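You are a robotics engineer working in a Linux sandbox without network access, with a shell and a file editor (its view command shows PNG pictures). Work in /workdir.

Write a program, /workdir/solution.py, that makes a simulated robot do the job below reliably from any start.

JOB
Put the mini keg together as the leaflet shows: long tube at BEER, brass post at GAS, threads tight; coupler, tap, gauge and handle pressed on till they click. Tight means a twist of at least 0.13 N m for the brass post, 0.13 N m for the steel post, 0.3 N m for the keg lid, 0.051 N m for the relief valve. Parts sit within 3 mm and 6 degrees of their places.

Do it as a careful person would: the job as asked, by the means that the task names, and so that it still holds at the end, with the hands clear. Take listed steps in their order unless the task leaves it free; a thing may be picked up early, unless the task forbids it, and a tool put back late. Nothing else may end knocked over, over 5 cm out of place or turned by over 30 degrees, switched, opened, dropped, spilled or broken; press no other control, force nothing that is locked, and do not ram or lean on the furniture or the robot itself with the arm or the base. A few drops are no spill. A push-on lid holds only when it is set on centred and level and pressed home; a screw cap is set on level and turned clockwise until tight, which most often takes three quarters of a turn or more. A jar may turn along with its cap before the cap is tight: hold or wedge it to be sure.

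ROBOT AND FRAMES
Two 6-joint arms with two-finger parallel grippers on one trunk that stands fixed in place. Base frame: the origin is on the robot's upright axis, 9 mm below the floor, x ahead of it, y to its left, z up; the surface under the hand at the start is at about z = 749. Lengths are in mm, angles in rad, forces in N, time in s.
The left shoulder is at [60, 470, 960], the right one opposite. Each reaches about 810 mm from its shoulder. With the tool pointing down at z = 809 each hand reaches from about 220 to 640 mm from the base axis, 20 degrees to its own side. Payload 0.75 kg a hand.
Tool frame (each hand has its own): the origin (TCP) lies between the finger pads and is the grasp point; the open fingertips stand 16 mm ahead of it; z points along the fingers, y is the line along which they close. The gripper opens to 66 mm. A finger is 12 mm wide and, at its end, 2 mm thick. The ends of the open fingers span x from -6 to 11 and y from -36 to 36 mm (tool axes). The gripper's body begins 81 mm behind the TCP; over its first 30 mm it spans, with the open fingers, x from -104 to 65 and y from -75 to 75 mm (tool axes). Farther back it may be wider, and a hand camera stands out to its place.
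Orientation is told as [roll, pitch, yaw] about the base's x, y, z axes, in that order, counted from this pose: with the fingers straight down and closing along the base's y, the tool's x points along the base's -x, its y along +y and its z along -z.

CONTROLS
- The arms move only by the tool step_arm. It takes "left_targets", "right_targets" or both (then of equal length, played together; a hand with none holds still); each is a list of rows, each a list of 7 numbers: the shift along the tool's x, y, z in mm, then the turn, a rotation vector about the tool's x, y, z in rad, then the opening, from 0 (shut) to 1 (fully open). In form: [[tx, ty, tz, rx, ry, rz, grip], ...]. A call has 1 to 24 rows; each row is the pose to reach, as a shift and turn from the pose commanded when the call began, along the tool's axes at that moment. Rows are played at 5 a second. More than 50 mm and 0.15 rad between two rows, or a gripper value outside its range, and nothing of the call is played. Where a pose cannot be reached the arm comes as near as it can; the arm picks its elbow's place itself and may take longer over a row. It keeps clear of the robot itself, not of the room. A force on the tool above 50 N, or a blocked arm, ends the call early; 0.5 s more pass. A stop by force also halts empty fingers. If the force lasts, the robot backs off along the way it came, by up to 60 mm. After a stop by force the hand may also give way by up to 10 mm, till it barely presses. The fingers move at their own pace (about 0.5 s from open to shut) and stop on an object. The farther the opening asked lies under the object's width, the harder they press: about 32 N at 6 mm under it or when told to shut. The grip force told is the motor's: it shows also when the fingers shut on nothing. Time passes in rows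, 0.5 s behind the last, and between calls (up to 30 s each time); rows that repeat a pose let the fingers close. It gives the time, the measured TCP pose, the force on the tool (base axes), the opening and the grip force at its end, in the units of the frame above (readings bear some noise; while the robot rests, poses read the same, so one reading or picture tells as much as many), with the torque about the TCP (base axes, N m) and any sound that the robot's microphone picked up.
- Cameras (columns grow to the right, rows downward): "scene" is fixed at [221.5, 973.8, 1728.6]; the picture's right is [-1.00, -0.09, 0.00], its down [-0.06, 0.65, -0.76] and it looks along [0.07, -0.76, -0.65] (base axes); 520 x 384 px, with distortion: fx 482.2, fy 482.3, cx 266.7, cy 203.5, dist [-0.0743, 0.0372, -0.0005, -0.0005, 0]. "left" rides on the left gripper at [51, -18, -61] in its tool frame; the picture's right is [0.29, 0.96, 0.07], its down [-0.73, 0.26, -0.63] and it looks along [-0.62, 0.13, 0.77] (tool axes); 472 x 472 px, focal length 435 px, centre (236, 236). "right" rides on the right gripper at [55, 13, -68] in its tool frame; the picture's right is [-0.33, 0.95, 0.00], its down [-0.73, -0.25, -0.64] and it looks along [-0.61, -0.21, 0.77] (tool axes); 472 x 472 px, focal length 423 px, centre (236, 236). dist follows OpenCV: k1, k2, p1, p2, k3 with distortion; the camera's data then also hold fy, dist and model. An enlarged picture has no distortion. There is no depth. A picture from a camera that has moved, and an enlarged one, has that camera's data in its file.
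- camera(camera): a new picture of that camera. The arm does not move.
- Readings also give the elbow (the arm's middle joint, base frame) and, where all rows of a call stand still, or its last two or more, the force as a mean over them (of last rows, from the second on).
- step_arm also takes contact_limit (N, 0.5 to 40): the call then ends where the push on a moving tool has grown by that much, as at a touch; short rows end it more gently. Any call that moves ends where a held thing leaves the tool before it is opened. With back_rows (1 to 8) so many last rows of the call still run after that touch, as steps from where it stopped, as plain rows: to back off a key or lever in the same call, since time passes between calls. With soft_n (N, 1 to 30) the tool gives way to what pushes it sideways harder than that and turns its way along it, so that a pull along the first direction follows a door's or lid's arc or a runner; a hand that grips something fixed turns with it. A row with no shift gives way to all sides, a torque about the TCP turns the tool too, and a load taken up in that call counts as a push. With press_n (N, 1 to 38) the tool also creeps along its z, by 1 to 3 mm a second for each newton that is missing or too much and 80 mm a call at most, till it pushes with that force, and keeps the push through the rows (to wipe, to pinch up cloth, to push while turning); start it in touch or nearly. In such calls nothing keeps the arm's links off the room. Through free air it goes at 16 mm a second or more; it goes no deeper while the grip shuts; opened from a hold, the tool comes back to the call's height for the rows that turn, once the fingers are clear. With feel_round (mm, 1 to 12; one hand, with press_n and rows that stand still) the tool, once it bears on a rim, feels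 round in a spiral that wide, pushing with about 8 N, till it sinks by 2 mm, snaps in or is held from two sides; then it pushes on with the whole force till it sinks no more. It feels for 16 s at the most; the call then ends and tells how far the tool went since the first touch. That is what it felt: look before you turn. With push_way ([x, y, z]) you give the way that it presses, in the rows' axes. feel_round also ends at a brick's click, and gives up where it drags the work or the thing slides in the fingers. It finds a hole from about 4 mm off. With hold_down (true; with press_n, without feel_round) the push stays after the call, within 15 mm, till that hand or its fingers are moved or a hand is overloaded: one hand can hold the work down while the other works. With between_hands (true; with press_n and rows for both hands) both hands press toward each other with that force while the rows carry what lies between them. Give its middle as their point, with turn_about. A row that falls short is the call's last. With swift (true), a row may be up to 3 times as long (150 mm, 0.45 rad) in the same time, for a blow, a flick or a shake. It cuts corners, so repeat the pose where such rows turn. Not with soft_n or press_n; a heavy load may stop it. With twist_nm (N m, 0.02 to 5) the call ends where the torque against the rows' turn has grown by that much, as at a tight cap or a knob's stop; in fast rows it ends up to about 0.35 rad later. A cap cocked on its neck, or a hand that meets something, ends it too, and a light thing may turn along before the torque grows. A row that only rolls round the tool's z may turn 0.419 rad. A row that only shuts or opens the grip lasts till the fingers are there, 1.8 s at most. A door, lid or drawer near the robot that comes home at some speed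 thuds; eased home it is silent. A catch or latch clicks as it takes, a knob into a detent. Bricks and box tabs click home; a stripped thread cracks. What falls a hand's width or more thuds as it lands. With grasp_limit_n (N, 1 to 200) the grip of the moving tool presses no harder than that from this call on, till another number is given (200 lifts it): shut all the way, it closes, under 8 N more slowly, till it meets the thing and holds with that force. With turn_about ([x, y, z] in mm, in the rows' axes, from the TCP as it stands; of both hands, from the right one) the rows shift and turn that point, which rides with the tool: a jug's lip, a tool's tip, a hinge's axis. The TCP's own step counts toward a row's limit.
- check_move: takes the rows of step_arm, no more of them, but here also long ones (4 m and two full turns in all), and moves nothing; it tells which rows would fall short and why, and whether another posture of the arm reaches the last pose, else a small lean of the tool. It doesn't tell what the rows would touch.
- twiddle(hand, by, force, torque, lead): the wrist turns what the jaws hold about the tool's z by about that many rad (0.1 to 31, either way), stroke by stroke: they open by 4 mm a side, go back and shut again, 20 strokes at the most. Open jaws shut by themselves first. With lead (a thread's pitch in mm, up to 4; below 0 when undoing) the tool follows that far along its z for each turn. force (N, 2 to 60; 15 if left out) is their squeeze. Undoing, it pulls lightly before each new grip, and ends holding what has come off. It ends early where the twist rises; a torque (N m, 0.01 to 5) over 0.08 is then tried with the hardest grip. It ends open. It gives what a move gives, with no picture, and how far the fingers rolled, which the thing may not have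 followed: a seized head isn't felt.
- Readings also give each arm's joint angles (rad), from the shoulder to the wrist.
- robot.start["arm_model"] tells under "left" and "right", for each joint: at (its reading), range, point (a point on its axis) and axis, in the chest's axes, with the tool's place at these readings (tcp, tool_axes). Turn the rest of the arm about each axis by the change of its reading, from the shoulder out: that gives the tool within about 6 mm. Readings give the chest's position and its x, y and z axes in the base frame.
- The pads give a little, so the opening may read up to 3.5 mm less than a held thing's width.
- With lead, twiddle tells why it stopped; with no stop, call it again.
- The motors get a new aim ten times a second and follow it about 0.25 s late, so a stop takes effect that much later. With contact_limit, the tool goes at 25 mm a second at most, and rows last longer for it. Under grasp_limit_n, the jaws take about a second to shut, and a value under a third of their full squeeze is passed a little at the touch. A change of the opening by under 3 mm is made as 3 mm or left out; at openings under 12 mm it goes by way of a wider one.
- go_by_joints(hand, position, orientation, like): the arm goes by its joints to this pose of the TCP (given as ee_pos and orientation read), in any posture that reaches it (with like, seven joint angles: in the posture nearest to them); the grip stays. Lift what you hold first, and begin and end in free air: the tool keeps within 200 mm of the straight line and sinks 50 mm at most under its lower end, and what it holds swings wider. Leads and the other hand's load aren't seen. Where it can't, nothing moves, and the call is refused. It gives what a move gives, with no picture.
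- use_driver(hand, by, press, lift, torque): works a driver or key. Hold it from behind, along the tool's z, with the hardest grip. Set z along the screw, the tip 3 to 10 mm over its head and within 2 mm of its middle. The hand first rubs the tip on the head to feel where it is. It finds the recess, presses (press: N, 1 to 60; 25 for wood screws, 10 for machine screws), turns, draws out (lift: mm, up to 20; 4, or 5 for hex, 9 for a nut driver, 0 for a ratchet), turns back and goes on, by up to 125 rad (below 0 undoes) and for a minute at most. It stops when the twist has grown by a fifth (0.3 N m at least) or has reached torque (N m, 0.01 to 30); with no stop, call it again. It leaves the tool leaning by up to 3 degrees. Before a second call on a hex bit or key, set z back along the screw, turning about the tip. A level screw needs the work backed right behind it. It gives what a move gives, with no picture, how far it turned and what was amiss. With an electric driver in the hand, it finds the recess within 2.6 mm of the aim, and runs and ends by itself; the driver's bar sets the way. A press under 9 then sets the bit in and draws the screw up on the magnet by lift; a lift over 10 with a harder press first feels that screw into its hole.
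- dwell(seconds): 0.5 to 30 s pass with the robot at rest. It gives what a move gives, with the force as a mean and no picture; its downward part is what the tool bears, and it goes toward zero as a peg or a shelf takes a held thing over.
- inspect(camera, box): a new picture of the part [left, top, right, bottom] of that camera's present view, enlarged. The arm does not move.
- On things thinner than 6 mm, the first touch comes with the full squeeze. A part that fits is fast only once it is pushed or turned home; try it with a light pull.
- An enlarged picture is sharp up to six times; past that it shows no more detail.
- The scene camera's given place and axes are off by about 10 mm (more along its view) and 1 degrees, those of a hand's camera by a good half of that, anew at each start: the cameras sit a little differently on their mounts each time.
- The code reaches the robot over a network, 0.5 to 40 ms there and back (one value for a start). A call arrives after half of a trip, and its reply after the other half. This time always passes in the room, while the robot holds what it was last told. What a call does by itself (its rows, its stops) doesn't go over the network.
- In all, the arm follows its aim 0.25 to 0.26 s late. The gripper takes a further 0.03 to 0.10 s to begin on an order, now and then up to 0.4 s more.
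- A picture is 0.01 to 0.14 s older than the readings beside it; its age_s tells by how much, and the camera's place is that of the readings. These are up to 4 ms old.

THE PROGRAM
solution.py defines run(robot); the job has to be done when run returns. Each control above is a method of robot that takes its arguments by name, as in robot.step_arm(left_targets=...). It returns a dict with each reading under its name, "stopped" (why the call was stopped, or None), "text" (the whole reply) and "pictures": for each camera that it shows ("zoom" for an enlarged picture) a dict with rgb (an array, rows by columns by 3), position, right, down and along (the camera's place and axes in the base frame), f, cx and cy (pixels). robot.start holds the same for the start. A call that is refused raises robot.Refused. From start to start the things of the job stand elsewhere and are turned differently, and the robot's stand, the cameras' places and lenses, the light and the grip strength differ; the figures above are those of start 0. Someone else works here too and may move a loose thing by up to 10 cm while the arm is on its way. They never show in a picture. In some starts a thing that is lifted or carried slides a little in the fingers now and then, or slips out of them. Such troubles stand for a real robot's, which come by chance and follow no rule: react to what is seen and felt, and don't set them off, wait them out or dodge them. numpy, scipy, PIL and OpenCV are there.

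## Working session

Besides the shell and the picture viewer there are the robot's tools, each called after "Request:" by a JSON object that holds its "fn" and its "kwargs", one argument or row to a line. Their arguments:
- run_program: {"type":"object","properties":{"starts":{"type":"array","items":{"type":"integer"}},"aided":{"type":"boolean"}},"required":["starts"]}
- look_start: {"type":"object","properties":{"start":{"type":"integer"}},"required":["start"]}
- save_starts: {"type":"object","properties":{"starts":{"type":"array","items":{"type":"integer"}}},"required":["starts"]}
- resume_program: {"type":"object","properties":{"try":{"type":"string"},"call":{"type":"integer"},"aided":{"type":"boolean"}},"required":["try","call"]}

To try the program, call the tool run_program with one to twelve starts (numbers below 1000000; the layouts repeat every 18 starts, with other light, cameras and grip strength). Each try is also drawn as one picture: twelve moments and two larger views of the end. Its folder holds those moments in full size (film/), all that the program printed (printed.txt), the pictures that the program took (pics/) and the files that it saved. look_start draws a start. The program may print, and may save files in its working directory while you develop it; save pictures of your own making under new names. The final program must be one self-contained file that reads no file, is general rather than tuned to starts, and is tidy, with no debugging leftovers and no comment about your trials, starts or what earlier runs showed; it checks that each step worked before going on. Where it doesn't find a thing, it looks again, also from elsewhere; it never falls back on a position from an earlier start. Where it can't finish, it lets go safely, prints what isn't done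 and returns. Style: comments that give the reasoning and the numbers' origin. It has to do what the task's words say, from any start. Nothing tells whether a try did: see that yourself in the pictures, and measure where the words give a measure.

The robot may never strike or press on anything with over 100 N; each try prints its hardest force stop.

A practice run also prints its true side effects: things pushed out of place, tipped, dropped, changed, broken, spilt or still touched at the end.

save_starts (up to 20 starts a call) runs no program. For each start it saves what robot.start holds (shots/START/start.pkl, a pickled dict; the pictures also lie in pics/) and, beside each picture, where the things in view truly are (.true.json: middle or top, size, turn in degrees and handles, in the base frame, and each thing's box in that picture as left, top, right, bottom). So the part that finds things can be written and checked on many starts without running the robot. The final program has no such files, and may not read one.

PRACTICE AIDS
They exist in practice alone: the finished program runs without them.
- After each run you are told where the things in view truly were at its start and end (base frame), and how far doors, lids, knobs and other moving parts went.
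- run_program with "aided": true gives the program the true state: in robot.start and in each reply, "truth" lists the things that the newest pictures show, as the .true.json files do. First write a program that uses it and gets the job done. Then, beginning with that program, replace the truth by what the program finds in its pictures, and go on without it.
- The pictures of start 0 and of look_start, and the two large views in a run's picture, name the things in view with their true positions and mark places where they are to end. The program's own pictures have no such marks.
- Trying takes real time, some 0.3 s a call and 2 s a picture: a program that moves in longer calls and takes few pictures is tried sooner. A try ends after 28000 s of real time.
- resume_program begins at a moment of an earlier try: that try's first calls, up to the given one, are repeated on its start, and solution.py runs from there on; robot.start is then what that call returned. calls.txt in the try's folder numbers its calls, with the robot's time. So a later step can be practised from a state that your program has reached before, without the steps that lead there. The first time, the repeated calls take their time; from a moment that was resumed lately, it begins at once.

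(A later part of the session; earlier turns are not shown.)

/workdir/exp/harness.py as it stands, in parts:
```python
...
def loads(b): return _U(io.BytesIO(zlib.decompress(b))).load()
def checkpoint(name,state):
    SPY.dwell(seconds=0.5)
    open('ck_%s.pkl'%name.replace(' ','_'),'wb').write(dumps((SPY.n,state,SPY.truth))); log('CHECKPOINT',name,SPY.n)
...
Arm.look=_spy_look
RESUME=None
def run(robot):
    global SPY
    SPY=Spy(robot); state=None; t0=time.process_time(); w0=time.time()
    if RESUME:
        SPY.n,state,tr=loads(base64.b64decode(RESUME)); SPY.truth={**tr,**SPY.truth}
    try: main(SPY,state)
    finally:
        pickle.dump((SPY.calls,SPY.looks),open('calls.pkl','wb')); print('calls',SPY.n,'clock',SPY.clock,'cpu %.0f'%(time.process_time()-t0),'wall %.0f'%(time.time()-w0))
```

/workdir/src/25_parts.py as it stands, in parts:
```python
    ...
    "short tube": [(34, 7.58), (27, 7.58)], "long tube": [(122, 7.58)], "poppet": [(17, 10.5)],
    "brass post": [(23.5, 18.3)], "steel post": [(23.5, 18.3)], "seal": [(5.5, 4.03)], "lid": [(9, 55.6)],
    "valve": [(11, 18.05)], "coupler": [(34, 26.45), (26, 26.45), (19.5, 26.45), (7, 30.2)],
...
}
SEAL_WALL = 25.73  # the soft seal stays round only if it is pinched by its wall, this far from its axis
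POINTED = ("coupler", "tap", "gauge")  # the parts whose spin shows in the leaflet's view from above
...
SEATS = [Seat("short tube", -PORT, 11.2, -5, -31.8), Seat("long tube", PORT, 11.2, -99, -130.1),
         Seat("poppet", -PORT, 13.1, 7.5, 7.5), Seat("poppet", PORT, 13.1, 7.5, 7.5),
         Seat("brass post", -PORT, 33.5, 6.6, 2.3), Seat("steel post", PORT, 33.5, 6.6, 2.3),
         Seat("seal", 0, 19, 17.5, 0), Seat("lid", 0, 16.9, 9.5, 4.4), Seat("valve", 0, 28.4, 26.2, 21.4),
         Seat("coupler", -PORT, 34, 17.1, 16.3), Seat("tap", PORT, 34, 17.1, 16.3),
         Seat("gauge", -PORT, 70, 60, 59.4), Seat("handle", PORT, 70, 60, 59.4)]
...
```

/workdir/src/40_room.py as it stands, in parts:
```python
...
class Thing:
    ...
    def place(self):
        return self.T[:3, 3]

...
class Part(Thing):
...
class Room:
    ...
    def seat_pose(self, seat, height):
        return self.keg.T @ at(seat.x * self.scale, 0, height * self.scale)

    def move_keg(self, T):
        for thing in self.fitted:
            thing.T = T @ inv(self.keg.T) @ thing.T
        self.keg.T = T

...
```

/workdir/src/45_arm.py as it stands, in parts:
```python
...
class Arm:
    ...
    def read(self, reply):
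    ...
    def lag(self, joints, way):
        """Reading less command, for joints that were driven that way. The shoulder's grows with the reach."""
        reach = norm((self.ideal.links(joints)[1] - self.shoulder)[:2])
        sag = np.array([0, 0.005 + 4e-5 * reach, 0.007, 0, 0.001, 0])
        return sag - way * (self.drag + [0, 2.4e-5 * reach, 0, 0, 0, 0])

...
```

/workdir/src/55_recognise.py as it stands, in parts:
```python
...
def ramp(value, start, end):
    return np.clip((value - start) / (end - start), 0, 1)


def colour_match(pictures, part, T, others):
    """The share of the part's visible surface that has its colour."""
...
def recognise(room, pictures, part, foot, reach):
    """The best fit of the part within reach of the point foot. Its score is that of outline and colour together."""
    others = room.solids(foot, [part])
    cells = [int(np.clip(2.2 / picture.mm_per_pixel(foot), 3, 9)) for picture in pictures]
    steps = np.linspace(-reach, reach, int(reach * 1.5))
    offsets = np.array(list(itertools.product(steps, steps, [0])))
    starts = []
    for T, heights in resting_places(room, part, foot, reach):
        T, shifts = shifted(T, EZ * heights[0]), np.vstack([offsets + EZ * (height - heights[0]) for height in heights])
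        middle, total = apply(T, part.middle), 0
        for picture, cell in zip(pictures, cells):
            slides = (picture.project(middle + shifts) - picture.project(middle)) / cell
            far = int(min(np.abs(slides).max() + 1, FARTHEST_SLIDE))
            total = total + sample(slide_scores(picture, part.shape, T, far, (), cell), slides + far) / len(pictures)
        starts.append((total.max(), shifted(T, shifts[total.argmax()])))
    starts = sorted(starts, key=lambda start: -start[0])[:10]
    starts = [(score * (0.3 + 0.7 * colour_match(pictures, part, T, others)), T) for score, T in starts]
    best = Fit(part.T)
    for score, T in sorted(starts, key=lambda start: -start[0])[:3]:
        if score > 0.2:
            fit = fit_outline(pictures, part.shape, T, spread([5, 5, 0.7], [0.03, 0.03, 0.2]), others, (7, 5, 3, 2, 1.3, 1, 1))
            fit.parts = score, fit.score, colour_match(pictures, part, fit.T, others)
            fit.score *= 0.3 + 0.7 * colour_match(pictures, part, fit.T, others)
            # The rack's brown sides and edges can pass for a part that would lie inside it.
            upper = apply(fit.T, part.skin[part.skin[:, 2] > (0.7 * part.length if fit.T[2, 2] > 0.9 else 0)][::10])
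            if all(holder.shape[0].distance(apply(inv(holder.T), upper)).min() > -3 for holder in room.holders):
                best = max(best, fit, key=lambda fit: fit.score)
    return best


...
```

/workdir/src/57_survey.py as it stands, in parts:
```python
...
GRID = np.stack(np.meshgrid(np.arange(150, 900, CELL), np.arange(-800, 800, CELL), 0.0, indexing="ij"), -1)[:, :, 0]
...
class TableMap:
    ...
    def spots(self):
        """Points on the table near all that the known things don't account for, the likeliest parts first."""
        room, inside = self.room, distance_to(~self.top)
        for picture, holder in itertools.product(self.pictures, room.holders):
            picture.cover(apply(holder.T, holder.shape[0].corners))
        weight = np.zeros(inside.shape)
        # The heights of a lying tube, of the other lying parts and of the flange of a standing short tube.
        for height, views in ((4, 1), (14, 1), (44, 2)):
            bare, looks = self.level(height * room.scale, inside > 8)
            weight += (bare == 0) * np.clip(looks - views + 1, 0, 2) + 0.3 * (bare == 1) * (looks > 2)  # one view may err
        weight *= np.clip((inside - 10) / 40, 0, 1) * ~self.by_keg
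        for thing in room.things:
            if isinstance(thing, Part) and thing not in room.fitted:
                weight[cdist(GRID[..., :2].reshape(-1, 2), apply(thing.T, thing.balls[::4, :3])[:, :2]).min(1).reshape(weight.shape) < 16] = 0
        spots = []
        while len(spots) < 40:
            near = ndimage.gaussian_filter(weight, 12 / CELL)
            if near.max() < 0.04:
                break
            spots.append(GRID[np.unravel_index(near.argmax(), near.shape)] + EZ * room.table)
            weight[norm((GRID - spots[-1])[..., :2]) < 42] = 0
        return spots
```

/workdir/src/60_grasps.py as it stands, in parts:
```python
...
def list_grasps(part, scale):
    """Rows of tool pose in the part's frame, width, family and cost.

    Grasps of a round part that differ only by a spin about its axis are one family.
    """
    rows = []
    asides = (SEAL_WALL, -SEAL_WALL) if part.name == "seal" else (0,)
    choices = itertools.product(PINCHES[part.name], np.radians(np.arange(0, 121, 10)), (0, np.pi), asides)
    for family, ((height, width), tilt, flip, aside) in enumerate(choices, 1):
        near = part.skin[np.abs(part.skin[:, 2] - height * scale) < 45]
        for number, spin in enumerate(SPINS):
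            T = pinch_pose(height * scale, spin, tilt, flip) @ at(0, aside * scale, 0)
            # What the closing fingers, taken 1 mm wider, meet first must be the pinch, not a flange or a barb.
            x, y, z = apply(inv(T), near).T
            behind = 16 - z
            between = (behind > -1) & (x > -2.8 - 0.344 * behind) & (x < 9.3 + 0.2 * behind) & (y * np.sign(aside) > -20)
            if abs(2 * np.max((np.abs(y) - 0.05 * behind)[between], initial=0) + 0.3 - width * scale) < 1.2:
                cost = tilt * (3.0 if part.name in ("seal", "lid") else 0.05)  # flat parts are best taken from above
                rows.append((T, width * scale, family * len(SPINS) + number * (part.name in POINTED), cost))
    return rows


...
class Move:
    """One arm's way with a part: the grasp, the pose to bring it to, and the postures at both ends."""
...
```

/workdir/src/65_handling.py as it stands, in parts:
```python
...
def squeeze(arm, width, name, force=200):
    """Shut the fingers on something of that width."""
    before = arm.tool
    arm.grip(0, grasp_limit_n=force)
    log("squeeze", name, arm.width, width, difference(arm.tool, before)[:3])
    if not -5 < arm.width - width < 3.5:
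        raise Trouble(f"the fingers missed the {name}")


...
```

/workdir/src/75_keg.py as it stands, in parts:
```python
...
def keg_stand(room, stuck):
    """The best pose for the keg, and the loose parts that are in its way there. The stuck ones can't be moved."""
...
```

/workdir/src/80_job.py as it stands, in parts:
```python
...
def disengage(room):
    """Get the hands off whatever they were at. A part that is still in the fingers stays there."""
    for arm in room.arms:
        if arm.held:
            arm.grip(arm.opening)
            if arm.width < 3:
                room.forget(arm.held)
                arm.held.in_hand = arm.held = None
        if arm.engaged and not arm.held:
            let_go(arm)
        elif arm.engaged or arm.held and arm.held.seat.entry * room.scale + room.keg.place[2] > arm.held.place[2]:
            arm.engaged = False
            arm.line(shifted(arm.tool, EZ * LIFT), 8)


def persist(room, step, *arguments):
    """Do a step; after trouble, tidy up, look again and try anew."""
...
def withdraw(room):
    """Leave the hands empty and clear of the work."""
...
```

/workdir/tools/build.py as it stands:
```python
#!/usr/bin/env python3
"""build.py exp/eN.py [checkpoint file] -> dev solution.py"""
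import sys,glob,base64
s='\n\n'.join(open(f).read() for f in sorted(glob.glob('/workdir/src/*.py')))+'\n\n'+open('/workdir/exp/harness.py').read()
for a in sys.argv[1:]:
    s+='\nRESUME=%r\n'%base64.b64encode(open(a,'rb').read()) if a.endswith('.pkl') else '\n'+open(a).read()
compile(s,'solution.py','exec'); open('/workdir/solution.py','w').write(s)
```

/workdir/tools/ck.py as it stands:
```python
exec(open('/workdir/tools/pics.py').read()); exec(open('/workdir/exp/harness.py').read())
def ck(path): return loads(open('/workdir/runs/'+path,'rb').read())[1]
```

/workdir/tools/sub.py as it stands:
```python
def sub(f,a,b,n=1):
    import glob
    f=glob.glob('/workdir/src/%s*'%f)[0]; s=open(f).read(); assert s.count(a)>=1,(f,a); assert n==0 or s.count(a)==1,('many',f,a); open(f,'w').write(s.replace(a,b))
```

```bash
cd /workdir && python3 - <<'E'
exec(open('tools/sub.py').read())
sub('25','"seal": [(5.5, 4.03)]','"seal": [(6.3, 4.5)]')
sub('25','SEAL_WALL = 25.73','SEAL_WALL = 25.6')
sub('60',"& (x < 9.3 + 0.2 * behind) & (y * np.sign(aside) > -20)","& (x < 9.3 + 0.2 * behind)")
sub('60',"if abs(2 * np.max(","if aside or abs(2 * np.max(")
sub('65',"if not -5 < arm.width - width < 3.5:","if not max(width - 5, 0.8) < arm.width < width + 3.5:")
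sub('80',"if arm.width < 3:","if arm.width < 0.8:")
sub('57',"weight *= np.clip((inside - 10) / 40, 0, 1) * ~self.by_keg\n","weight *= np.clip((inside - 10) / 40, 0, 1) * ~self.by_keg * (GRID[..., 0] < 840)  # no hand reaches farther\n")
sub('55',"            fit.score *= 0.3 + 0.7 * colour_match(pictures, part, fit.T, others)\n","            fit.score *= 0.3 + 0.7 * colour_match(pictures, part, fit.T, others)\n")
s=open('exp/harness.py').read()
s=s.replace("RESUME=None\n","RESUME=None; BANK=None\n").replace("    try: main(SPY,state)","""    elif BANK:
        key='%.0f_%.0f'%tuple(robot.start['left_ee_pos'][:2])
        _,state,tr=loads(open('/workdir/bank/%s_%s.pkl'%(key,BANK),'rb').read()); SPY.truth={**tr,**SPY.truth}
        for arm in state.arms:
            arm.read(robot.start); arm.way=np.zeros(6); arm.command=arm.joints-arm.lag(arm.joints,arm.way); arm.opening=arm.width
        for i,old in enumerate(state.parts):
            new=Part(SEATS[i],state.scale); new.T=old.T; old.__dict__=new.__dict__
    try: main(SPY,state)""")
open('exp/harness.py','w').write(s)
E
mkdir -p bank; cat > tools/bank.py <<'E'
#!/usr/bin/env python3
"""bank.py RUN ... : keep ck_cal/ck_found of these runs for BANK='found' builds"""
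import sys,glob,pickle,shutil,os,re
for run in sys.argv[1:]:
    for d in glob.glob('/workdir/runs/%s*'%run):
        s=d.split('start')[1]; st=pickle.load(open('/workdir/shots/%s/start.pkl'%s,'rb'))
        for n in('cal','found'):
            if os.path.exists(d+'/ck_%s.pkl'%n): shutil.copy(d+'/ck_%s.pkl'%n,'/workdir/bank/%.0f_%.0f_%s.pkl'%(*st['left_ee_pos'][:2],n))
E
python3 tools/bank.py 033 034; ls bank | wc -l
grep -h "^#[0-9]* [0-9]*     " runs/034_start*/log.txt runs/033_start*/log.txt| awk '{n=$3; i=4; if ($4=="tube"||$4=="post"){n=n" "$4;i=5}; if ($i>0.27) print}' | sed 's/\[[^]]*\]//' | awk '{print}' | grep -E "short tube|poppet" | cut -c1-90 | awk '{print $3,$4,$5,$6,$7,$8}' | sort | head -60 | paste - - -
cat > /tmp/o.py <<'E'
BANK='found'
def main(robot,room):
    try:
        persist(room,place_keg); tr(robot,'keg'); checkpoint('keg',room)
        for p in room.parts[:6]: p.done=True
        for i,part in list(enumerate(room.parts))[6:9]:
            log('=====',part.name); persist(room,fit_up_to,part); tr(robot,part.name,'keg'); checkpoint('p%d'%i,room)
        print('DONE')
    except Trouble as t: print('GAVE UP',t,room.at_work and room.at_work.name)
    withdraw(room)
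TRIES=3
E
python3 - <<'E'
exec(open('/workdir/tools/ck.py').read())
import time
log=lambda *a:print(*[round(float(x),2) if isinstance(x,(float,np.floating)) else x for x in a])
for run in ['034_start%d'%i for i in(0,1,2,4,5,6,8,9)]+['033_start3','033_start7']:
    room=ck(run+'/ck_found.pkl')
    for i,old in enumerate(room.parts):
        new=Part(SEATS[i],room.scale); new.T=old.T; old.__dict__=new.__dict__
    print(run,room.keg.place.round()); t=time.time()
    try:
        T,way,c=keg_stand(room); room.move_keg(T); p=room.parts[6]
        Move(room,p,[(room.seat_pose(p.seat,p.seat.loose),0)],20,[])
    except Trouble as e: print(e)
E
```

```text
20
poppet 0.292 83.986 [504.068 99.016 785.499]	poppet 0.423 81.644 [521.962 50.363 785.515]	poppet 0.488 85.439 [447.409 111.239 769.584]
poppet 0.5 83.911 [583.729 -58.993 779.447]	poppet 0.52 87.405 [578.619 -2.696 780.132]	poppet 0.532 82.418 [507.185 224.13 768.592]
poppet 0.564 88.533 [566.051 254.271 776.677]	poppet 0.569 87.495 [568.544 123.187 781.623]	poppet 0.57 89.67 [585.342 307.841 776.356]
poppet 0.578 81.643 [447.563 276.865 768.528]	poppet 0.581 83.047 [492.505 276.383 768.445]	poppet 0.584 82.382 [488.459 145.653 769.703]
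poppet 0.598 81.742 [437.213 225.512 768.533]	poppet 0.608 83.289 [505.672 148.592 783.701]	poppet 0.629 81.889 [516.484 202.422 783.49
poppet 0.644 [556.675 264.092 775.032] 	poppet 0.68 [522.878 168.607 787.946] 	poppet 0.681 [567.635 206.424 775.285] 
poppet 0.693 86.315 [565.331 66.268 780.896]	poppet 0.708 [526.505 227.442 788.279] 	short tube 0.271 178.337 [905.832 291.29
short tube 0.278 150.706 [614.861 46.144	short tube 0.282 177.18 [ 506.375	short tube 0.29 165.031 [409.559 82.975
short tube 0.303 117.908 [624.869 415.865	short tube 0.325 48.682 [534.46 17.904	short tube 0.326 180.314 [ 516.166
short tube 0.331 179.224 [907.759 334.595	short tube 0.341 180.017 [ 465.531	short tube 0.36 51.291 [ 279.92
short tube 0.43 69.507 [458.944 328.131	short tube 0.458 151.873 [614.029 45.503	short tube 0.625 165.566 [635.448 71.532
short tube 0.627 166.43 [732.277 262.044	short tube 0.674 155.647 [545.459 304.319	short tube 0.738 154.982 [668.231 67.985
short tube 0.749 [609.505 237.9 772.989]	short tube 0.767 161.756 [531.165 189.247	short tube 0.776 [325.347 325.132 760.719]
short tube 0.852 166.934 [298.917 418.832		
034_start0 [ 437. -119.  893.]Traceback (most recent call last):
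  File "<stdin>", line 10, in <module>
TypeError: keg_stand() missing 1 required positional argument: 'stuck'
```

```bash
cd /workdir && python3 - <<'E'
exec(open('tools/sub.py').read())
sub('55',"fit.score *= 0.3 + 0.7 * colour_match(pictures, part, fit.T, others)\n","fit.score *= (0.3 + 0.7 * colour_match(pictures, part, fit.T, others)) * ramp(fit.count, 15, 68)  # little in view tells little\n")
E
cat > tools/ck2.py <<'E'
exec(open('/workdir/tools/ck.py').read())
import time
log=lambda *a:print(*[round(float(x),2) if isinstance(x,(float,np.floating)) else x for x in a])
def fresh(path):
    room=ck(path)
    for i,old in enumerate(room.parts):
        new=Part(SEATS[i],room.scale); new.T=old.T; old.__dict__=new.__dict__
    return room
E
python3 - <<'E'
exec(open('/workdir/tools/ck2.py').read())
for run in ['034_start%d'%i for i in(0,1,2,4,5,6,8,9)]+['033_start3','033_start7']:
    room=fresh(run+'/ck_found.pkl')
    print(run,room.keg.place.round()); t=time.time()
    try:
        T,way,c=keg_stand(room,[]); room.move_keg(T); p=room.parts[6]
        Move(room,p,[(room.seat_pose(p.seat,p.seat.loose),0)],20,[])
    except Trouble as e: print(e)
E
```

```text
034_start0 [ 437. -119.  893.]
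stand [ 290.    -130.     892.984] 0.0 3.48 inf ['tap']
plan seal right 2.56 True tilt 0.0 4.51 [ 290.    -130.     910.538] 1.0
034_start1 [ 394. -101.  895.]
stand [ 310.    -120.     895.325] 0.0 1.83 3.52903627578561 []
plan seal right 2.15 True tilt 0.0 4.86 [ 310.   -120.    914.24] 1.0
034_start2 [413. -19. 877.]
stand [290.    -20.    876.814] 0.52 1.23 inf []
plan seal right 2.56 True tilt 0.0 4.52 [290.    -20.    894.395] 1.0
034_start4 [505.  39. 880.]
stand [290.    -50.    879.515] -0.26 1.86 inf []
plan seal right 2.39 True tilt 0.0 4.65 [290.    -50.    897.583] 1.0
034_start5 [316. 147. 894.]
stand [320.    140.    894.208] 0.0 1.92 2.019059895688646 []
plan seal left 4.23 True tilt 0.17 4.94 [320.    140.    913.409] 1.0
034_start6 [398. -83. 897.]
stand [290.    -80.    896.813] 0.0 1.13 inf []
plan seal right 2.22 True tilt 0.0 4.84 [290.    -80.    915.628] 1.0
034_start8 [ 434. -135.  878.]
stand [290.    -70.    878.429] -0.26 2.74 inf ['brass post']
plan seal right 2.25 True tilt 0.0 4.58 [290.   -70.   896.26] 1.0
034_start9 [517.   2. 896.]
stand [330.    -70.    895.771] 1.05 4.84 inf ['gauge', 'valve']
plan seal right 2.25 True tilt 0.0 4.71 [330.    -70.    914.074] 1.0
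033_start3 [534.  11. 909.]
stand [350.     50.    908.918] 0.0 3.77 inf ['brass post']
plan seal right 3.63 True tilt 0.17 5.06 [350.     50.    928.606] 1.0
033_start7 [320.  40. 896.]
stand [290.     50.    895.526] 0.26 0.53 1.4564853953022263 []
plan seal right 2.31 True tilt 0.0 5.05 [290.     50.    915.146] 1.0
```

```bash
cd /workdir
python3 tools/build.py exp/job.py /tmp/o.py
```

```text
(no output)
```

Request:
{"fn": "run_program", "kwargs": {
  "starts": [0,1,2,4,6,7,8,9],
  "aided": true
}}

```text
start 0: the program ran to its end; ended at 646 s after 496 calls; force stops 0; side effects: none; picture: runs/036_start0/film.png
truly, at the start (base frame, mm): mini keg middle [440.0, -117.0, 830.0], turned -115.0 degrees; short gas tube middle [617.0, 46.0, 772.0], turned -85.0 degrees; poppet middle [507.0, 101.0, 785.0], turned 74.0 degrees; long dip tube middle [471.0, 200.0, 825.0], turned -150.0 degrees; poppet middle [525.0, 52.0, 785.0], turned 25.0 degrees; lid seal middle [447.0, -370.0, 769.0], turned -97.0 degrees; brass post middle [279.0, 132.0, 760.0], turned -163.0 degrees; gas coupler middle [519.0, -444.0, 761.0], turned 103.0 degrees; steel post middle [264.0, 30.0, 760.0], turned 171.0 degrees; beer tap middle [270.0, -129.0, 759.0], turned 132.0 degrees; keg lid middle [285.0, 212.0, 761.0], turned 82.0 degrees; relief valve middle [448.0, 286.0, 758.0], turned -124.0 degrees; pressure gauge middle [558.0, -328.0, 758.0], turned 26.0 degrees; tap handle middle [384.0, -333.0, 759.0], turned 155.0 degrees; tube rack middle [499.0, 124.0, 764.0], turned -70.0 degrees; drying board middle [438.0, -436.0, 759.0], turned -97.0 degrees
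truly, at the end (base frame, mm): mini keg middle [294.0, -130.0, 830.0], turned 162.0 degrees; short gas tube middle [617.0, 46.0, 772.0], turned -85.0 degrees; poppet middle [507.0, 101.0, 785.0], turned 74.0 degrees; long dip tube middle [471.0, 200.0, 825.0], turned -150.0 degrees; poppet middle [525.0, 52.0, 785.0], turned 25.0 degrees; lid seal middle [294.0, -130.0, 895.0], turned -143.0 degrees; brass post middle [279.0, 132.0, 760.0], turned -163.0 degrees; gas coupler middle [519.0, -444.0, 761.0], turned 103.0 degrees; steel post middle [264.0, 30.0, 760.0], turned 171.0 degrees; beer tap middle [295.0, -462.0, 759.0], turned -133.0 degrees; keg lid middle [294.0, -130.0, 910.0], turned -173.0 degrees; relief valve middle [294.0, -130.0, 927.0], turned -63.0 degrees; pressure gauge middle [558.0, -328.0, 758.0], turned 26.0 degrees; drying board middle [438.0, -436.0, 759.0], turned -97.0 degrees
DONE
calls 496 clock 646.0 cpu 27 wall 728

start 1: the program ran to its end; ended at 173 s after 184 calls; force stops 0; side effects: keg lid is still touched; picture: runs/036_start1/film.png
truly, at the start (base frame, mm): mini keg middle [402.0, -98.0, 826.0], turned -84.0 degrees; short gas tube middle [643.0, 76.0, 764.0], turned 89.0 degrees; poppet middle [585.0, 1.0, 778.0], turned -24.0 degrees; long dip tube middle [574.0, 113.0, 821.0], turned 50.0 degrees; poppet middle [591.0, -55.0, 778.0], turned 49.0 degrees; lid seal middle [477.0, -346.0, 761.0], turned -91.0 degrees; brass post middle [378.0, 120.0, 751.0], turned 166.0 degrees; gas coupler middle [390.0, -596.0, 753.0], turned -70.0 degrees; steel post middle [285.0, 48.0, 751.0], turned -103.0 degrees; beer tap middle [266.0, -339.0, 750.0], turned 38.0 degrees; keg lid middle [420.0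, 279.0, 753.0], turned 59.0 degrees; relief valve middle [406.0, 55.0, 750.0], turned 114.0 degrees; pressure gauge middle [549.0, -478.0, 749.0], turned -138.0 degrees; tap handle middle [266.0, -436.0, 750.0], turned 125.0 degrees; tube rack middle [583.0, 26.0, 755.0], turned -84.0 degrees
truly, at the end (base frame, mm): mini keg middle [324.0, -120.0, 826.0], turned -85.0 degrees; short gas tube middle [643.0, 76.0, 764.0], turned 89.0 degrees; poppet middle [585.0, 1.0, 778.0], turned -24.0 degrees; long dip tube middle [574.0, 113.0, 821.0], turned 50.0 degrees; poppet middle [591.0, -55.0, 778.0], turned 49.0 degrees; lid seal middle [324.0, -119.0, 897.0], turned -162.0 degrees; brass post middle [378.0, 120.0, 751.0], turned 166.0 degrees; gas coupler middle [390.0, -596.0, 753.0], turned -70.0 degrees; beer tap middle [266.0, -339.0, 750.0], turned 38.0 degrees; keg lid middle [324.0, 432.0, 1093.0], turned 36.0 degrees; relief valve middle [406.0, 55.0, 750.0], turned 114.0 degrees; pressure gauge middle [549.0, -478.0, 749.0], turned -138.0 degrees; tap handle middle [266.0, -436.0, 750.0], turned 125.0 degrees; drying board middle [476.0, -418.0, 750.0], turned -91.0 degrees
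GAVE UP no grasp brings the lid to its place lid
calls 184 clock 172.6 cpu 17 wall 191

start 2: the program ran to its end; ended at 404 s after 308 calls; force stops 0; side effects: none; picture: runs/036_start2/film.png
truly, at the start (base frame, mm): mini keg middle [411.0, -19.0, 812.0], turned -140.0 degrees; short gas tube middle [456.0, 328.0, 758.0], turned -140.0 degrees; long dip tube middle [467.0, 380.0, 807.0], turned 155.0 degrees; lid seal middle [506.0, -168.0, 751.0], turned -94.0 degrees; brass post middle [351.0, 130.0, 742.0], turned -147.0 degrees; gas coupler middle [253.0, -197.0, 744.0], turned 154.0 degrees; steel post middle [297.0, 156.0, 742.0], turned -178.0 degrees; beer tap middle [296.0, -329.0, 742.0], turned -23.0 degrees; relief valve middle [521.0, -306.0, 750.0], turned -67.0 degrees; pressure gauge middle [270.0, 281.0, 740.0], turned -55.0 degrees; tap handle middle [490.0, -418.0, 741.0], turned -20.0 degrees; tube rack middle [450.0, 300.0, 746.0], turned -102.0 degrees; drying board middle [501.0, -235.0, 741.0], turned -94.0 degrees
truly, at the end (base frame, mm): mini keg middle [290.0, -23.0, 812.0], turned 1.0 degrees; short gas tube middle [456.0, 328.0, 758.0], turned -140.0 degrees; long dip tube middle [467.0, 380.0, 807.0], turned 155.0 degrees; lid seal middle [291.0, -24.0, 878.0], turned 63.0 degrees; brass post middle [351.0, 130.0, 742.0], turned -147.0 degrees; gas coupler middle [253.0, -197.0, 744.0], turned 154.0 degrees; steel post middle [297.0, 156.0, 742.0], turned -178.0 degrees; beer tap middle [296.0, -329.0, 742.0], turned -23.0 degrees; keg lid middle [290.0, -23.0, 892.0], turned -132.0 degrees; relief valve middle [518.0, -306.0, 750.0], turned -154.0 degrees; pressure gauge middle [270.0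, 281.0, 740.0], turned -55.0 degrees; tap handle middle [490.0, -418.0, 741.0], turned -20.0 degrees; tube rack middle [450.0, 300.0, 746.0], turned -102.0 degrees
GAVE UP the keg is no longer where it was lid
calls 308 clock 404.2 cpu 15 wall 529

start 4: the program ran to its end; ended at 721 s after 515 calls; force stops 0; side effects: none; picture: runs/036_start4/film.png
truly, at the start (base frame, mm): mini keg middle [507.0, 41.0, 814.0], turned -4.0 degrees; short gas tube middle [546.0, 306.0, 754.0], turned -67.0 degrees; poppet middle [493.0, 278.0, 768.0], turned -135.0 degrees; long dip tube middle [463.0, 382.0, 809.0], turned -6.0 degrees; poppet middle [508.0, 226.0, 768.0], turned 69.0 degrees; lid seal middle [486.0, -159.0, 751.0], turned -88.0 degrees; brass post middle [400.0, 331.0, 742.0], turned 146.0 degrees; gas coupler middle [458.0, -403.0, 744.0], turned -2.0 degrees; steel post middle [326.0, 141.0, 742.0], turned -68.0 degrees; beer tap middle [581.0, -227.0, 741.0], turned 82.0 degrees; keg lid middle [289.0, 404.0, 744.0], turned 165.0 degrees; relief valve middle [437.0, 480.0, 741.0], turned 175.0 degrees; pressure gauge middle [565.0, -409.0, 740.0], turned -141.0 degrees; tap handle middle [411.0, -267.0, 741.0], turned -58.0 degrees; drying board middle [489.0, -228.0, 741.0], turned -88.0 degrees; tube rack middle [486.0, 302.0, 746.0], turned -74.0 degrees
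truly, at the end (base frame, mm): mini keg middle [287.0, -48.0, 814.0], turned -68.0 degrees; short gas tube middle [546.0, 306.0, 754.0], turned -67.0 degrees; poppet middle [493.0, 278.0, 768.0], turned -135.0 degrees; long dip tube middle [463.0, 382.0, 809.0], turned -6.0 degrees; poppet middle [508.0, 226.0, 768.0], turned 69.0 degrees; lid seal middle [286.0, -48.0, 881.0], turned 175.0 degrees; brass post middle [400.0, 331.0, 742.0], turned 146.0 degrees; gas coupler middle [458.0, -403.0, 744.0], turned -2.0 degrees; steel post middle [326.0, 141.0, 742.0], turned -68.0 degrees; beer tap middle [581.0, -227.0, 741.0], turned 82.0 degrees; keg lid middle [287.0, -48.0, 896.0], turned 150.0 degrees; relief valve middle [287.0, -48.0, 914.0], turned 95.0 degrees; pressure gauge middle [565.0, -409.0, 740.0], turned -141.0 degrees; tap handle middle [411.0, -267.0, 741.0], turned -58.0 degrees; tube rack middle [486.0, 302.0, 746.0], turned -74.0 degrees; drying board middle [489.0, -228.0, 741.0], turned -88.0 degrees
DONE
calls 515 clock 720.8 cpu 27 wall 772

start 6: the program ran to its end; ended at 403 s after 271 calls; force stops 0; side effects: none; picture: runs/036_start6/film.png
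truly, at the start (base frame, mm): mini keg middle [397.0, -79.0, 828.0], turned -3.0 degrees; short gas tube middle [527.0, 195.0, 766.0], turned 8.0 degrees; poppet middle [565.0, 129.0, 781.0], turned 128.0 degrees; long dip tube middle [571.0, 241.0, 823.0], turned -124.0 degrees; poppet middle [562.0, 73.0, 781.0], turned -177.0 degrees; lid seal middle [537.0, -373.0, 763.0], turned -93.0 degrees; brass post middle [310.0, 89.0, 753.0], turned 19.0 degrees; gas coupler middle [416.0, -289.0, 755.0], turned -106.0 degrees; steel post middle [635.0, -108.0, 753.0], turned 69.0 degrees; beer tap middle [316.0, -262.0, 753.0], turned 151.0 degrees; keg lid middle [345.0, 282.0, 755.0], turned 112.0 degrees; relief valve middle [354.0, 178.0, 752.0], turned 122.0 degrees; pressure gauge middle [526.0, -263.0, 751.0], turned -111.0 degrees; tap handle middle [399.0, -420.0, 753.0], turned 176.0 degrees; tube rack middle [566.0, 154.0, 758.0], turned -93.0 degrees; drying board middle [533.0, -444.0, 752.0], turned -93.0 degrees
truly, at the end (base frame, mm): mini keg middle [330.0, -82.0, 828.0], turned -12.0 degrees; short gas tube middle [527.0, 195.0, 766.0], turned 8.0 degrees; poppet middle [565.0, 129.0, 781.0], turned 128.0 degrees; long dip tube middle [571.0, 241.0, 823.0], turned -124.0 degrees; poppet middle [562.0, 73.0, 781.0], turned -177.0 degrees; lid seal middle [330.0, -82.0, 907.0], turned 89.0 degrees; gas coupler middle [416.0, -289.0, 755.0], turned -106.0 degrees; steel post middle [635.0, -108.0, 753.0], turned 69.0 degrees; beer tap middle [316.0, -262.0, 753.0], turned 151.0 degrees; keg lid middle [345.0, 282.0, 755.0], turned 112.0 degrees; relief valve middle [354.0, 178.0, 752.0], turned 122.0 degrees; pressure gauge middle [526.0, -263.0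, 751.0], turned -111.0 degrees; tap handle middle [399.0, -420.0, 753.0], turned 176.0 degrees; drying board middle [533.0, -444.0, 752.0], turned -93.0 degrees
GAVE UP the seal is not found seal
calls 271 clock 402.9 cpu 20 wall 292

start 7: the program ran to its end; ended at 470 s after 352 calls; force stops 0; side effects: none; picture: runs/036_start7/film.png
truly, at the start (base frame, mm): mini keg middle [319.0, 37.0, 825.0], turned -175.0 degrees; short gas tube middle [326.0, 323.0, 760.0], turned 88.0 degrees; poppet middle [557.0, 260.0, 775.0], turned 30.0 degrees; long dip tube middle [535.0, 376.0, 819.0], turned -54.0 degrees; poppet middle [568.0, 203.0, 775.0], turned -33.0 degrees; lid seal middle [486.0, -172.0, 757.0], turned -75.0 degrees; brass post middle [372.0, 235.0, 753.0], turned -105.0 degrees; gas coupler middle [567.0, 59.0, 749.0], turned 172.0 degrees; steel post middle [432.0, 257.0, 747.0], turned -74.0 degrees; beer tap middle [317.0, -358.0, 746.0], turned 79.0 degrees; keg lid middle [316.0, 408.0, 748.0], turned -104.0 degrees; relief valve middle [324.0, 239.0, 745.0], turned -104.0 degrees; pressure gauge middle [415.0, -196.0, 745.0], turned -71.0 degrees; tap handle middle [413.0, -127.0, 746.0], turned 151.0 degrees; tube rack middle [552.0, 287.0, 751.0], turned -79.0 degrees; drying board middle [505.0, -244.0, 746.0], turned -75.0 degrees
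truly, at the end (base frame, mm): mini keg middle [320.0, 43.0, 825.0], turned 180.0 degrees; short gas tube middle [326.0, 323.0, 760.0], turned 88.0 degrees; poppet middle [557.0, 260.0, 775.0], turned 30.0 degrees; long dip tube middle [535.0, 376.0, 819.0], turned -54.0 degrees; poppet middle [568.0, 203.0, 775.0], turned -33.0 degrees; lid seal middle [320.0, 43.0, 898.0], turned -134.0 degrees; brass post middle [372.0, 235.0, 753.0], turned -105.0 degrees; gas coupler middle [567.0, 59.0, 749.0], turned 172.0 degrees; steel post middle [432.0, 257.0, 747.0], turned -74.0 degrees; beer tap middle [317.0, -358.0, 746.0], turned 79.0 degrees; keg lid middle [320.0, 43.0, 914.0], turned -53.0 degrees; relief valve middle [320.0, 43.0, 934.0], turned -127.0 degrees; pressure gauge middle [415.0, -196.0, 745.0], turned -71.0 degrees; tap handle middle [413.0, -127.0, 746.0], turned 151.0 degrees; tube rack middle [552.0, 287.0, 751.0], turned -79.0 degrees; drying board middle [505.0, -244.0, 746.0], turned -75.0 degrees
DONE
calls 352 clock 470.4 cpu 22 wall 523

start 8: the program ran to its end; ended at 392 s after 301 calls; force stops 0; side effects: none; picture: runs/036_start8/film.png
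truly, at the start (base frame, mm): mini keg middle [425.0, -139.0, 815.0], turned 12.0 degrees; short gas tube middle [660.0, 63.0, 756.0], turned -74.0 degrees; poppet middle [480.0, 142.0, 770.0], turned -61.0 degrees; long dip tube middle [562.0, 210.0, 810.0], turned -108.0 degrees; poppet middle [439.0, 107.0, 770.0], turned -113.0 degrees; lid seal middle [411.0, -343.0, 753.0], turned -105.0 degrees; brass post middle [297.0, -19.0, 744.0], turned 100.0 degrees; gas coupler middle [489.0, -357.0, 746.0], turned -112.0 degrees; steel post middle [389.0, 76.0, 744.0], turned -150.0 degrees; beer tap middle [462.0, -497.0, 743.0], turned -24.0 degrees; keg lid middle [410.0, 276.0, 745.0], turned -97.0 degrees; relief valve middle [292.0, 93.0, 743.0], turned 34.0 degrees; pressure gauge middle [246.0, -586.0, 742.0], turned 53.0 degrees; tap handle middle [409.0, -556.0, 743.0], turned -43.0 degrees; drying board middle [393.0, -408.0, 743.0], turned -105.0 degrees; tube rack middle [499.0, 157.0, 748.0], turned -140.0 degrees
truly, at the end (base frame, mm): mini keg middle [284.0, -74.0, 815.0], turned 153.0 degrees; short gas tube middle [660.0, 63.0, 756.0], turned -74.0 degrees; poppet middle [480.0, 142.0, 770.0], turned -61.0 degrees; long dip tube middle [562.0, 210.0, 810.0], turned -108.0 degrees; poppet middle [439.0, 107.0, 770.0], turned -113.0 degrees; lid seal middle [284.0, -73.0, 881.0], turned 174.0 degrees; brass post middle [344.0, 173.0, 744.0], turned -1.0 degrees; gas coupler middle [489.0, -357.0, 746.0], turned -112.0 degrees; steel post middle [389.0, 76.0, 744.0], turned -150.0 degrees; beer tap middle [462.0, -497.0, 743.0], turned -24.0 degrees; keg lid middle [284.0, -74.0, 897.0], turned -76.0 degrees; relief valve middle [292.0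, 93.0, 743.0], turned 34.0 degrees; pressure gauge middle [246.0, -586.0, 742.0], turned 53.0 degrees; tap handle middle [409.0, -556.0, 743.0], turned -43.0 degrees; drying board middle [393.0, -408.0, 743.0], turned -105.0 degrees; mini keg leaflet middle [654.0, -538.0, 874.0], turned -100.0 degrees
GAVE UP the left arm was stopped: the arm did not follow lid
calls 301 clock 391.6 cpu 18 wall 428

start 9: the program ran to its end; ended at 595 s after 486 calls; force stops 0; side effects: keg gauge on the floor; picture: runs/036_start9/film.png
truly, at the start (base frame, mm): mini keg middle [515.0, -3.0, 830.0], turned -101.0 degrees; short gas tube middle [732.0, 255.0, 769.0], turned 118.0 degrees; poppet middle [516.0, 197.0, 783.0], turned -76.0 degrees; long dip tube middle [538.0, 304.0, 825.0], turned -127.0 degrees; poppet middle [505.0, 144.0, 783.0], turned 30.0 degrees; lid seal middle [522.0, -236.0, 766.0], turned -75.0 degrees; brass post middle [427.0, 120.0, 757.0], turned -178.0 degrees; gas coupler middle [359.0, 112.0, 759.0], turned -18.0 degrees; steel post middle [379.0, 181.0, 757.0], turned -120.0 degrees; beer tap middle [384.0, -251.0, 756.0], turned 17.0 degrees; keg lid middle [411.0, 425.0, 759.0], turned 110.0 degrees; relief valve middle [294.0, 35.0, 756.0], turned -143.0 degrees; pressure gauge middle [290.0, -74.0, 755.0], turned -125.0 degrees; tap handle middle [368.0, -328.0, 756.0], turned -101.0 degrees; tube rack middle [521.0, 222.0, 761.0], turned -102.0 degrees
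truly, at the end (base frame, mm): mini keg middle [330.0, -77.0, 830.0], turned -47.0 degrees; short gas tube middle [732.0, 255.0, 769.0], turned 118.0 degrees; poppet middle [516.0, 197.0, 783.0], turned -76.0 degrees; long dip tube middle [538.0, 304.0, 825.0], turned -127.0 degrees; poppet middle [505.0, 144.0, 783.0], turned 30.0 degrees; lid seal middle [330.0, -77.0, 898.0], turned -59.0 degrees; brass post middle [427.0, 120.0, 757.0], turned -178.0 degrees; gas coupler middle [359.0, 112.0, 759.0], turned -18.0 degrees; steel post middle [379.0, 181.0, 757.0], turned -120.0 degrees; keg lid middle [330.0, -77.0, 913.0], turned -81.0 degrees; relief valve middle [330.0, -77.0, 932.0], turned -118.0 degrees; tap handle middle [368.0, -328.0, 756.0], turned -101.0 degrees; drying board middle [540.0, -303.0, 756.0], turned -75.0 degrees; tube rack middle [521.0, 222.0, 761.0], turned -102.0 degrees
DONE
calls 486 clock 594.9 cpu 29 wall 698
```

```bash
cd /workdir && for s in 0 1 2 4 6 7 8 9; do echo "--- $s"; grep -E "TROUBLE|=====|^#[0-9]+ [0-9]+ (drag|stroke)|thud" runs/036_start$s/log.txt | cut -c1-150; done
```

```text
--- 0
#30 43 drag keg right [-146.703  -11.42     0.       0.       0.       0.   ] 10 10 tilt 0.0
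#56 68 ===== seal
#117 132 ===== lid
#190 228 stroke lid False False 2.899 0.03 [ 1.276  0.295 -1.09 ]
#203 249 stroke lid False False 2.894 0.07 [ 1.142 -0.523 -1.281]
#214 267 stroke lid False False 2.891 0.07 [ 0.488 -0.01  -1.271]
#237 291 stroke lid True True -0.952 0.97 [ 0.277  0.584 -0.851]
#247 302 TROUBLE the keg is no longer where it was 
#282 347 stroke lid True True -2.676 0.71 [ 0.296  0.168 -1.197]
#292 357 ===== valve
#387 497 stroke valve False False 2.898 0.01 [ 1.46   1.374 -0.868]
#402 519 stroke valve False False 2.894 -0.02 [ 0.582  0.97  -1.271]
#413 538 stroke valve False False 2.899 0.01 [ 0.081  2.913 -0.091]
#444 571 stroke valve True True 1.913 0.43 [ 1.126  2.052 -0.682]
#452 580 TROUBLE the keg is no longer where it was 
#483 624 stroke valve True True -2.633 0.33 [ 0.105  0.597 -0.435]
--- 1
#0 0 drag keg right [-83.845 -18.953   0.      0.      0.      0.   ] 6 6 tilt 0.0
#25 24 ===== seal
#83 83 ===== lid
#174 153 TROUBLE the left arm does not reach the work 
#179 164 TROUBLE no grasp brings the lid to its place 
#182 167 TROUBLE no grasp brings the lid to its place 
--- 2
#0 0 drag keg right [-123.221   -1.165    0.       0.       0.       0.524] 9 9 tilt 0.175
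#24 24 ===== seal
#79 78 ===== lid
#137 154 stroke lid False False 2.893 0.05 [ 0.712 -0.659 -1.925]
#148 174 stroke lid False False 2.891 0.03 [ 1.444 -0.692 -0.988]
#159 194 stroke lid False False 2.891 0.04 [ 0.485  0.01  -1.139]
#168 214 stroke lid False False 2.891 0.05 [-0.012  0.234 -0.686]
#182 234 stroke lid False False 2.96 0.02 [-0.724  1.197 -0.591]
#198 258 stroke lid False False 2.965 0.02 [ 1.079  2.255 -1.32 ]
#216 284 stroke lid False False 2.964 0.05 [ 0.038  0.078 -1.578]
#219 287 TROUBLE the lid does not get tight 
#261 343 stroke lid True True 0.487 0.62 [ 0.937  0.378 -1.211]
#269 351 TROUBLE the keg is no longer where it was 
#297 387 stroke lid True True -2.68 0.54 [ 0.646 -0.373 -0.95 ]
#305 394 TROUBLE the keg is no longer where it was 
--- 4
#0 0 drag keg left [-214.888  -89.472    0.       0.       0.      -0.262] 16 16 tilt 0.349
#32 34 ===== seal
#85 88 ===== lid
#92 104 TROUBLE the lid is no longer where it was 
#231 329 stroke lid False False 2.891 0.02 [-1.224 -0.386 -1.546]
#242 350 stroke lid False False 2.891 0.08 [-1.47  -0.149 -1.306]
#253 372 stroke lid False False 2.891 0.1 [-1.119 -0.275 -1.35 ]
#269 396 stroke lid True False 2.931 0.24 [ 0.03  -1.078 -1.4  ]
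#298 425 stroke lid True True -2.49 0.89 [ 0.143 -0.331 -1.25 ]
#306 434 TROUBLE the keg is no longer where it was 
#337 468 stroke lid True True -2.633 0.83 [ 0.197 -0.127 -0.265]
#347 479 ===== valve
#411 578 stroke valve False False 2.891 0.04 [ 0.357 -1.044 -1.457]
#422 598 stroke valve False False 2.896 0.04 [-1.046  1.023  0.04 ]
#433 616 stroke valve False False 2.898 0.0 [ 1.692  0.381 -0.673]
#462 648 stroke valve True True 0.675 0.49 [ 0.308  0.411 -1.235]
#470 657 TROUBLE the keg is no longer where it was 
#502 697 stroke valve True True -2.612 0.46 [ 0.084 -0.126 -0.53 ]
--- 6
#0 0 drag keg right [-108.051    3.271    0.       0.       0.       0.   ] 8 8 tilt 0.0
#23 24 drag keg right [-102.94    4.69    0.      0.      0.      0.  ] 7 7 tilt 0.0
#44 43 drag keg right [-102.54     3.028    0.       0.       0.       0.   ] 7 7 tilt 0.0
#69 67 ===== seal
#113 115 TROUBLE the seal does not sit on its seat 
#116 121 TROUBLE no grasp brings the seal to its place 
#270 400 TROUBLE the seal is not found 
--- 7
#2 1 ===== seal
#105 156 ===== lid
#172 238 stroke lid False False 2.892 0.03 [ 0.01  -0.524 -2.212]
#183 256 stroke lid False False 2.892 0.09 [-0.477 -0.315 -1.951]
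#211 288 stroke lid True True 2.936 0.43 [-1.254 -2.637 -2.687]
#221 298 ===== valve
#289 380 stroke valve False False 2.891 0.03 [ 0.447 -0.223 -1.432]
#300 398 stroke valve False False 2.892 0.04 [ 0.402 -0.317 -1.358]
#311 416 stroke valve False False 2.894 0.02 [ 0.253 -0.553 -1.583]
#338 446 stroke valve True True 2.43 0.34 [ 0.252 -0.615 -2.019]
--- 8
#26 42 drag keg right [-144.29    65.245    0.       0.       0.      -0.262] 11 11 tilt 0.0
#54 72 ===== seal
#102 126 TROUBLE the right arm was refused a move: it found no way there; nothing moved 
#142 166 ===== lid
#206 250 stroke lid False False 2.89 0.01 [-0.141  0.5   -0.25 ]
#217 268 stroke lid False False 2.896 -0.02 [-0.77   0.369 -0.89 ]
#228 287 stroke lid False False 2.891 0.01 [-0.69  -0.381 -1.608]
#239 305 stroke lid False False 2.887 0.03 [-0.884  0.768 -1.754]
#257 328 stroke lid False False 2.961 0.02 [ 0.579 -0.129 -1.392]
#273 351 stroke lid False False 2.957 0.06 [-0.647 -0.207 -0.63 ]
#291 375 stroke lid False False 2.962 0.08 [-0.362 -0.239 -1.562]
#294 378 TROUBLE the lid does not get tight 
#298 385 TROUBLE the left arm was stopped: the arm did not follow 
#299 387 TROUBLE the left arm was stopped: the arm did not follow 
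--- 9
#16 27 TROUBLE the right arm was stopped: stopped in row 6 (right hand): the held thing left the tool; the commanded pose is now the measured one 
#49 78 drag keg right [-187.03   -71.953    0.       0.       0.       1.047] 14 14 tilt 0.524
#74 104   >> go_by_joints None {'heard': 'thud'}
#80 110 ===== seal
#150 180 ===== lid
#173 219 TROUBLE the left arm does not reach the work 
#263 337 stroke lid False False 2.887 0.05 [ 0.491 -0.408 -0.284]
#276 359 stroke lid False False 2.893 0.06 [ 0.44  -1.187 -1.222]
#287 378 stroke lid False False 2.896 0.05 [-0.051  0.669 -0.73 ]
#316 407 stroke lid True True -1.285 0.68 [ 2.872 -0.242 -7.204]
#326 418 ===== valve
#428 521 stroke valve False False 2.894 0.0 [ 0.226  0.179 -0.263]
#445 544 stroke valve False False 2.893 0.04 [ 0.445  0.206 -0.577]
#474 575 stroke valve True True 1.721 0.22 [ 1.247 -0.251 -0.646]
```

```bash
cd /workdir && L(){ awk -v a=$2 -v b=$3 '{n=substr($1,2)+0} n>=a&&n<=b' runs/036_start$1/log.txt | sed 's/  */ /g' | cut -c1-140; }; L 0 214 247; L 0 420 444 | grep -v aim; echo; L 2 130 182 | grep -v "aim\| in \[\|relaxed"
```

```text
#214 267 stroke lid False False 2.891 0.07 [ 0.488 -0.01 -1.271]
#217 270 keg 0.168 136.109 [ 1.706 -1.153 -0.001]
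#219 275 aim [0.488 1.106 2.45 ]
#221 277 aim [ 0.352 -0.286 -0.465]
#222 278 in [ 0.311 -0.489 -0.36 ]
#223 278 relaxed [ 0.21 -0.388 -0.56 ]
#224 280 squeeze lid 54.9 55.772 [-0.1 0.1 0.001]
#225 282 >> step_arm stopped in row 8 (right hand): the torque grew by the amount asked; the commanded pose is now the measured one {'stoppe
#228 284 tighten 1 [-0.001 0.001 -0.1 0. -0. -0.012] [-0.5 0. 3.4] 0.18 54.6
#229 285 tighten 2 [-0.001 0.002 -0.1 0.001 -0.001 -0.032] [-0.2 -0.1 3.5] 0.2 54.6
#230 286 tighten 3 [ 0.099 0.002 -0.1 0. -0.001 -0.06 ] [ 3.2 2.6 13.8] 0.19 54.6
#231 287 tighten 4 [ 0.002 -0.098 -0.098 -0. -0.001 -0.079] [-1.3 -1. 9.1] 0.22 54.6
#232 287 tighten 5 [-0.001 -0.098 -0.101 0.001 -0.001 -0.106] [-0.3 -1. 8.9] 0.23 54.6
#233 288 tighten 6 [-0.001 -0.097 -0.201 0.001 -0.001 -0.133] [ 2.1 1.6 14.5] 0.19 54.6
#234 289 tighten 7 [-0.001 -0.097 -0.201 0.001 -0.001 -0.155] [ 0.9 -1.1 12.4] 0.2 54.6
#235 290 tighten 8 [-0.002 -0.1 -0.202 0. 0. -0.171] [ 0.4 -0.2 12.5] 0.4 54.6
#236 290 tighten 9 [-0.002 -0.1 -0.202 0. 0. -0.171] [ 3.7 0.5 14.5] 0.71 54.6
#237 291 tighten 10 [-0.089 -0.089 -0.284 -0.002 -0.006 -0.18 ] [ 2.8 0.2 15.2] 0.97 54.6
#237 291 stroke lid True True -0.952 0.97 [ 0.277 0.584 -0.851]
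#247 302 keg 0.25 477.601 [-0.386 -0.091 -0.024]
#247 302 TROUBLE the keg is no longer where it was 
#425 552 in [ 0.043 -0.521 -0.491]
#426 552 relaxed [ 0.466 -0.609 -0.783]
#427 554 squeeze valve 17.7 18.106 [ 3.914 -2.978 0.108]
#428 559 >> step_arm stopped in row 18 (right hand): the torque grew by the amount asked; the commanded pose is now the measured one {'stopp
#431 562 tighten 1 [ 0.097 -0.101 -0.104 0.001 0.001 -0.02 ] [0.3 0.3 5. ] 0.04 16.8
#432 562 tighten 2 [-0.003 -0.101 -0.104 0.001 0. -0.043] [0.8 1.2 5.8] 0.04 16.8
#433 563 tighten 3 [-0.004 -0.001 -0.105 0.001 0. -0.066] [0.9 2.6 4.2] 0.07 16.8
#434 564 tighten 4 [-0.001 -0.001 -0.101 -0.001 0. -0.092] [1.5 2.1 2.8] 0.08 16.8
#435 564 tighten 5 [-0.001 -0.001 -0.101 -0.001 0. -0.118] [-0.3 2. 3.5] 0.08 16.8
#436 565 tighten 6 [-0.004 -0.003 -0.105 0. 0.001 -0.145] [0.3 1.9 3.9] 0.08 16.8
#437 566 tighten 7 [-0.002 -0.001 -0.103 -0. -0. -0.167] [0. 1.8 2.9] 0.05 16.8
#438 567 tighten 8 [ 0.097 -0.001 -0.104 -0. -0. -0.19 ] [0.5 1.6 3.3] 0.03 16.8
#439 567 tighten 9 [ 0.093 0.098 -0.107 0.001 0. -0.221] [1.7 1.9 2.4] 0.06 16.8
#440 568 tighten 10 [ 0.098 0.101 -0.101 -0. -0.002 -0.242] [2.5 1.4 3. ] 0.04 16.8
#441 569 tighten 11 [ 0.097 0.101 -0.102 -0. -0.002 -0.268] [1.9 1.6 2.4] 0.03 16.8
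#442 570 tighten 12 [ 0.097 0.101 -0.103 0. -0.002 -0.289] [0.5 0.9 2.4] 0.1 16.8
#443 570 tighten 13 [ 0.096 0.101 -0.103 0. -0.002 -0.298] [1.5 0. 2.9] 0.36 16.8
#444 571 tighten 14 [ 0.095 0.301 -0.103 0. -0.002 -0.321] [2.2 1.6 3.6] 0.43 16.8
#444 571 stroke valve True True 1.913 0.43 [ 1.126 2.052 -0.682]

#136 147 squeeze lid 55.1 55.855 [-0.302 0.1 0.004]
#137 154 stroke lid False False 2.893 0.05 [ 0.712 -0.659 -1.925]
#140 156 keg 0.199 149.237 [ 1.801 -2.676 0.038]
#147 167 squeeze lid 55.1 55.855 [-0.201 0.198 0.004]
#148 174 stroke lid False False 2.891 0.03 [ 1.444 -0.692 -0.988]
#151 177 keg 0.214 152.155 [ 0.489 -4.543 -0.006]
#158 188 squeeze lid 54.2 55.855 [-0.503 0.299 0.008]
#159 194 stroke lid False False 2.891 0.04 [ 0.485 0.01 -1.139]
#162 197 keg 0.184 147.858 [-0.128 -3.404 0.002]
#167 206 squeeze lid 54.8 55.855 [ 0.8 -0.018 -0.031]
#168 214 stroke lid False False 2.891 0.05 [-0.012 0.234 -0.686]
#171 216 keg 0.155 147.977 [-0.521 -3.591 0.001]
#176 225 squeeze lid 54.2 55.855 [ 1.014 -0.112 0.286]
#180 233 tighten 1 [ 0.403 -0.283 -0.905 -0. 0.001 -0.019] [-2.5 -5.2 2.9] 0.06 53.9
#181 234 tighten 2 [ 0.497 -0.38 -0.906 -0.001 0.001 -0.041] [ 0.1 -1.3 4.8] 0.03 53.9
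#182 234 tighten 3 [ 0.592 -0.391 -0.924 -0.002 0. -0.062] [ 2.6 3.2 10.9] 0.02 53.9
#182 234 stroke lid False False 2.96 0.02 [-0.724 1.197 -0.591]
```

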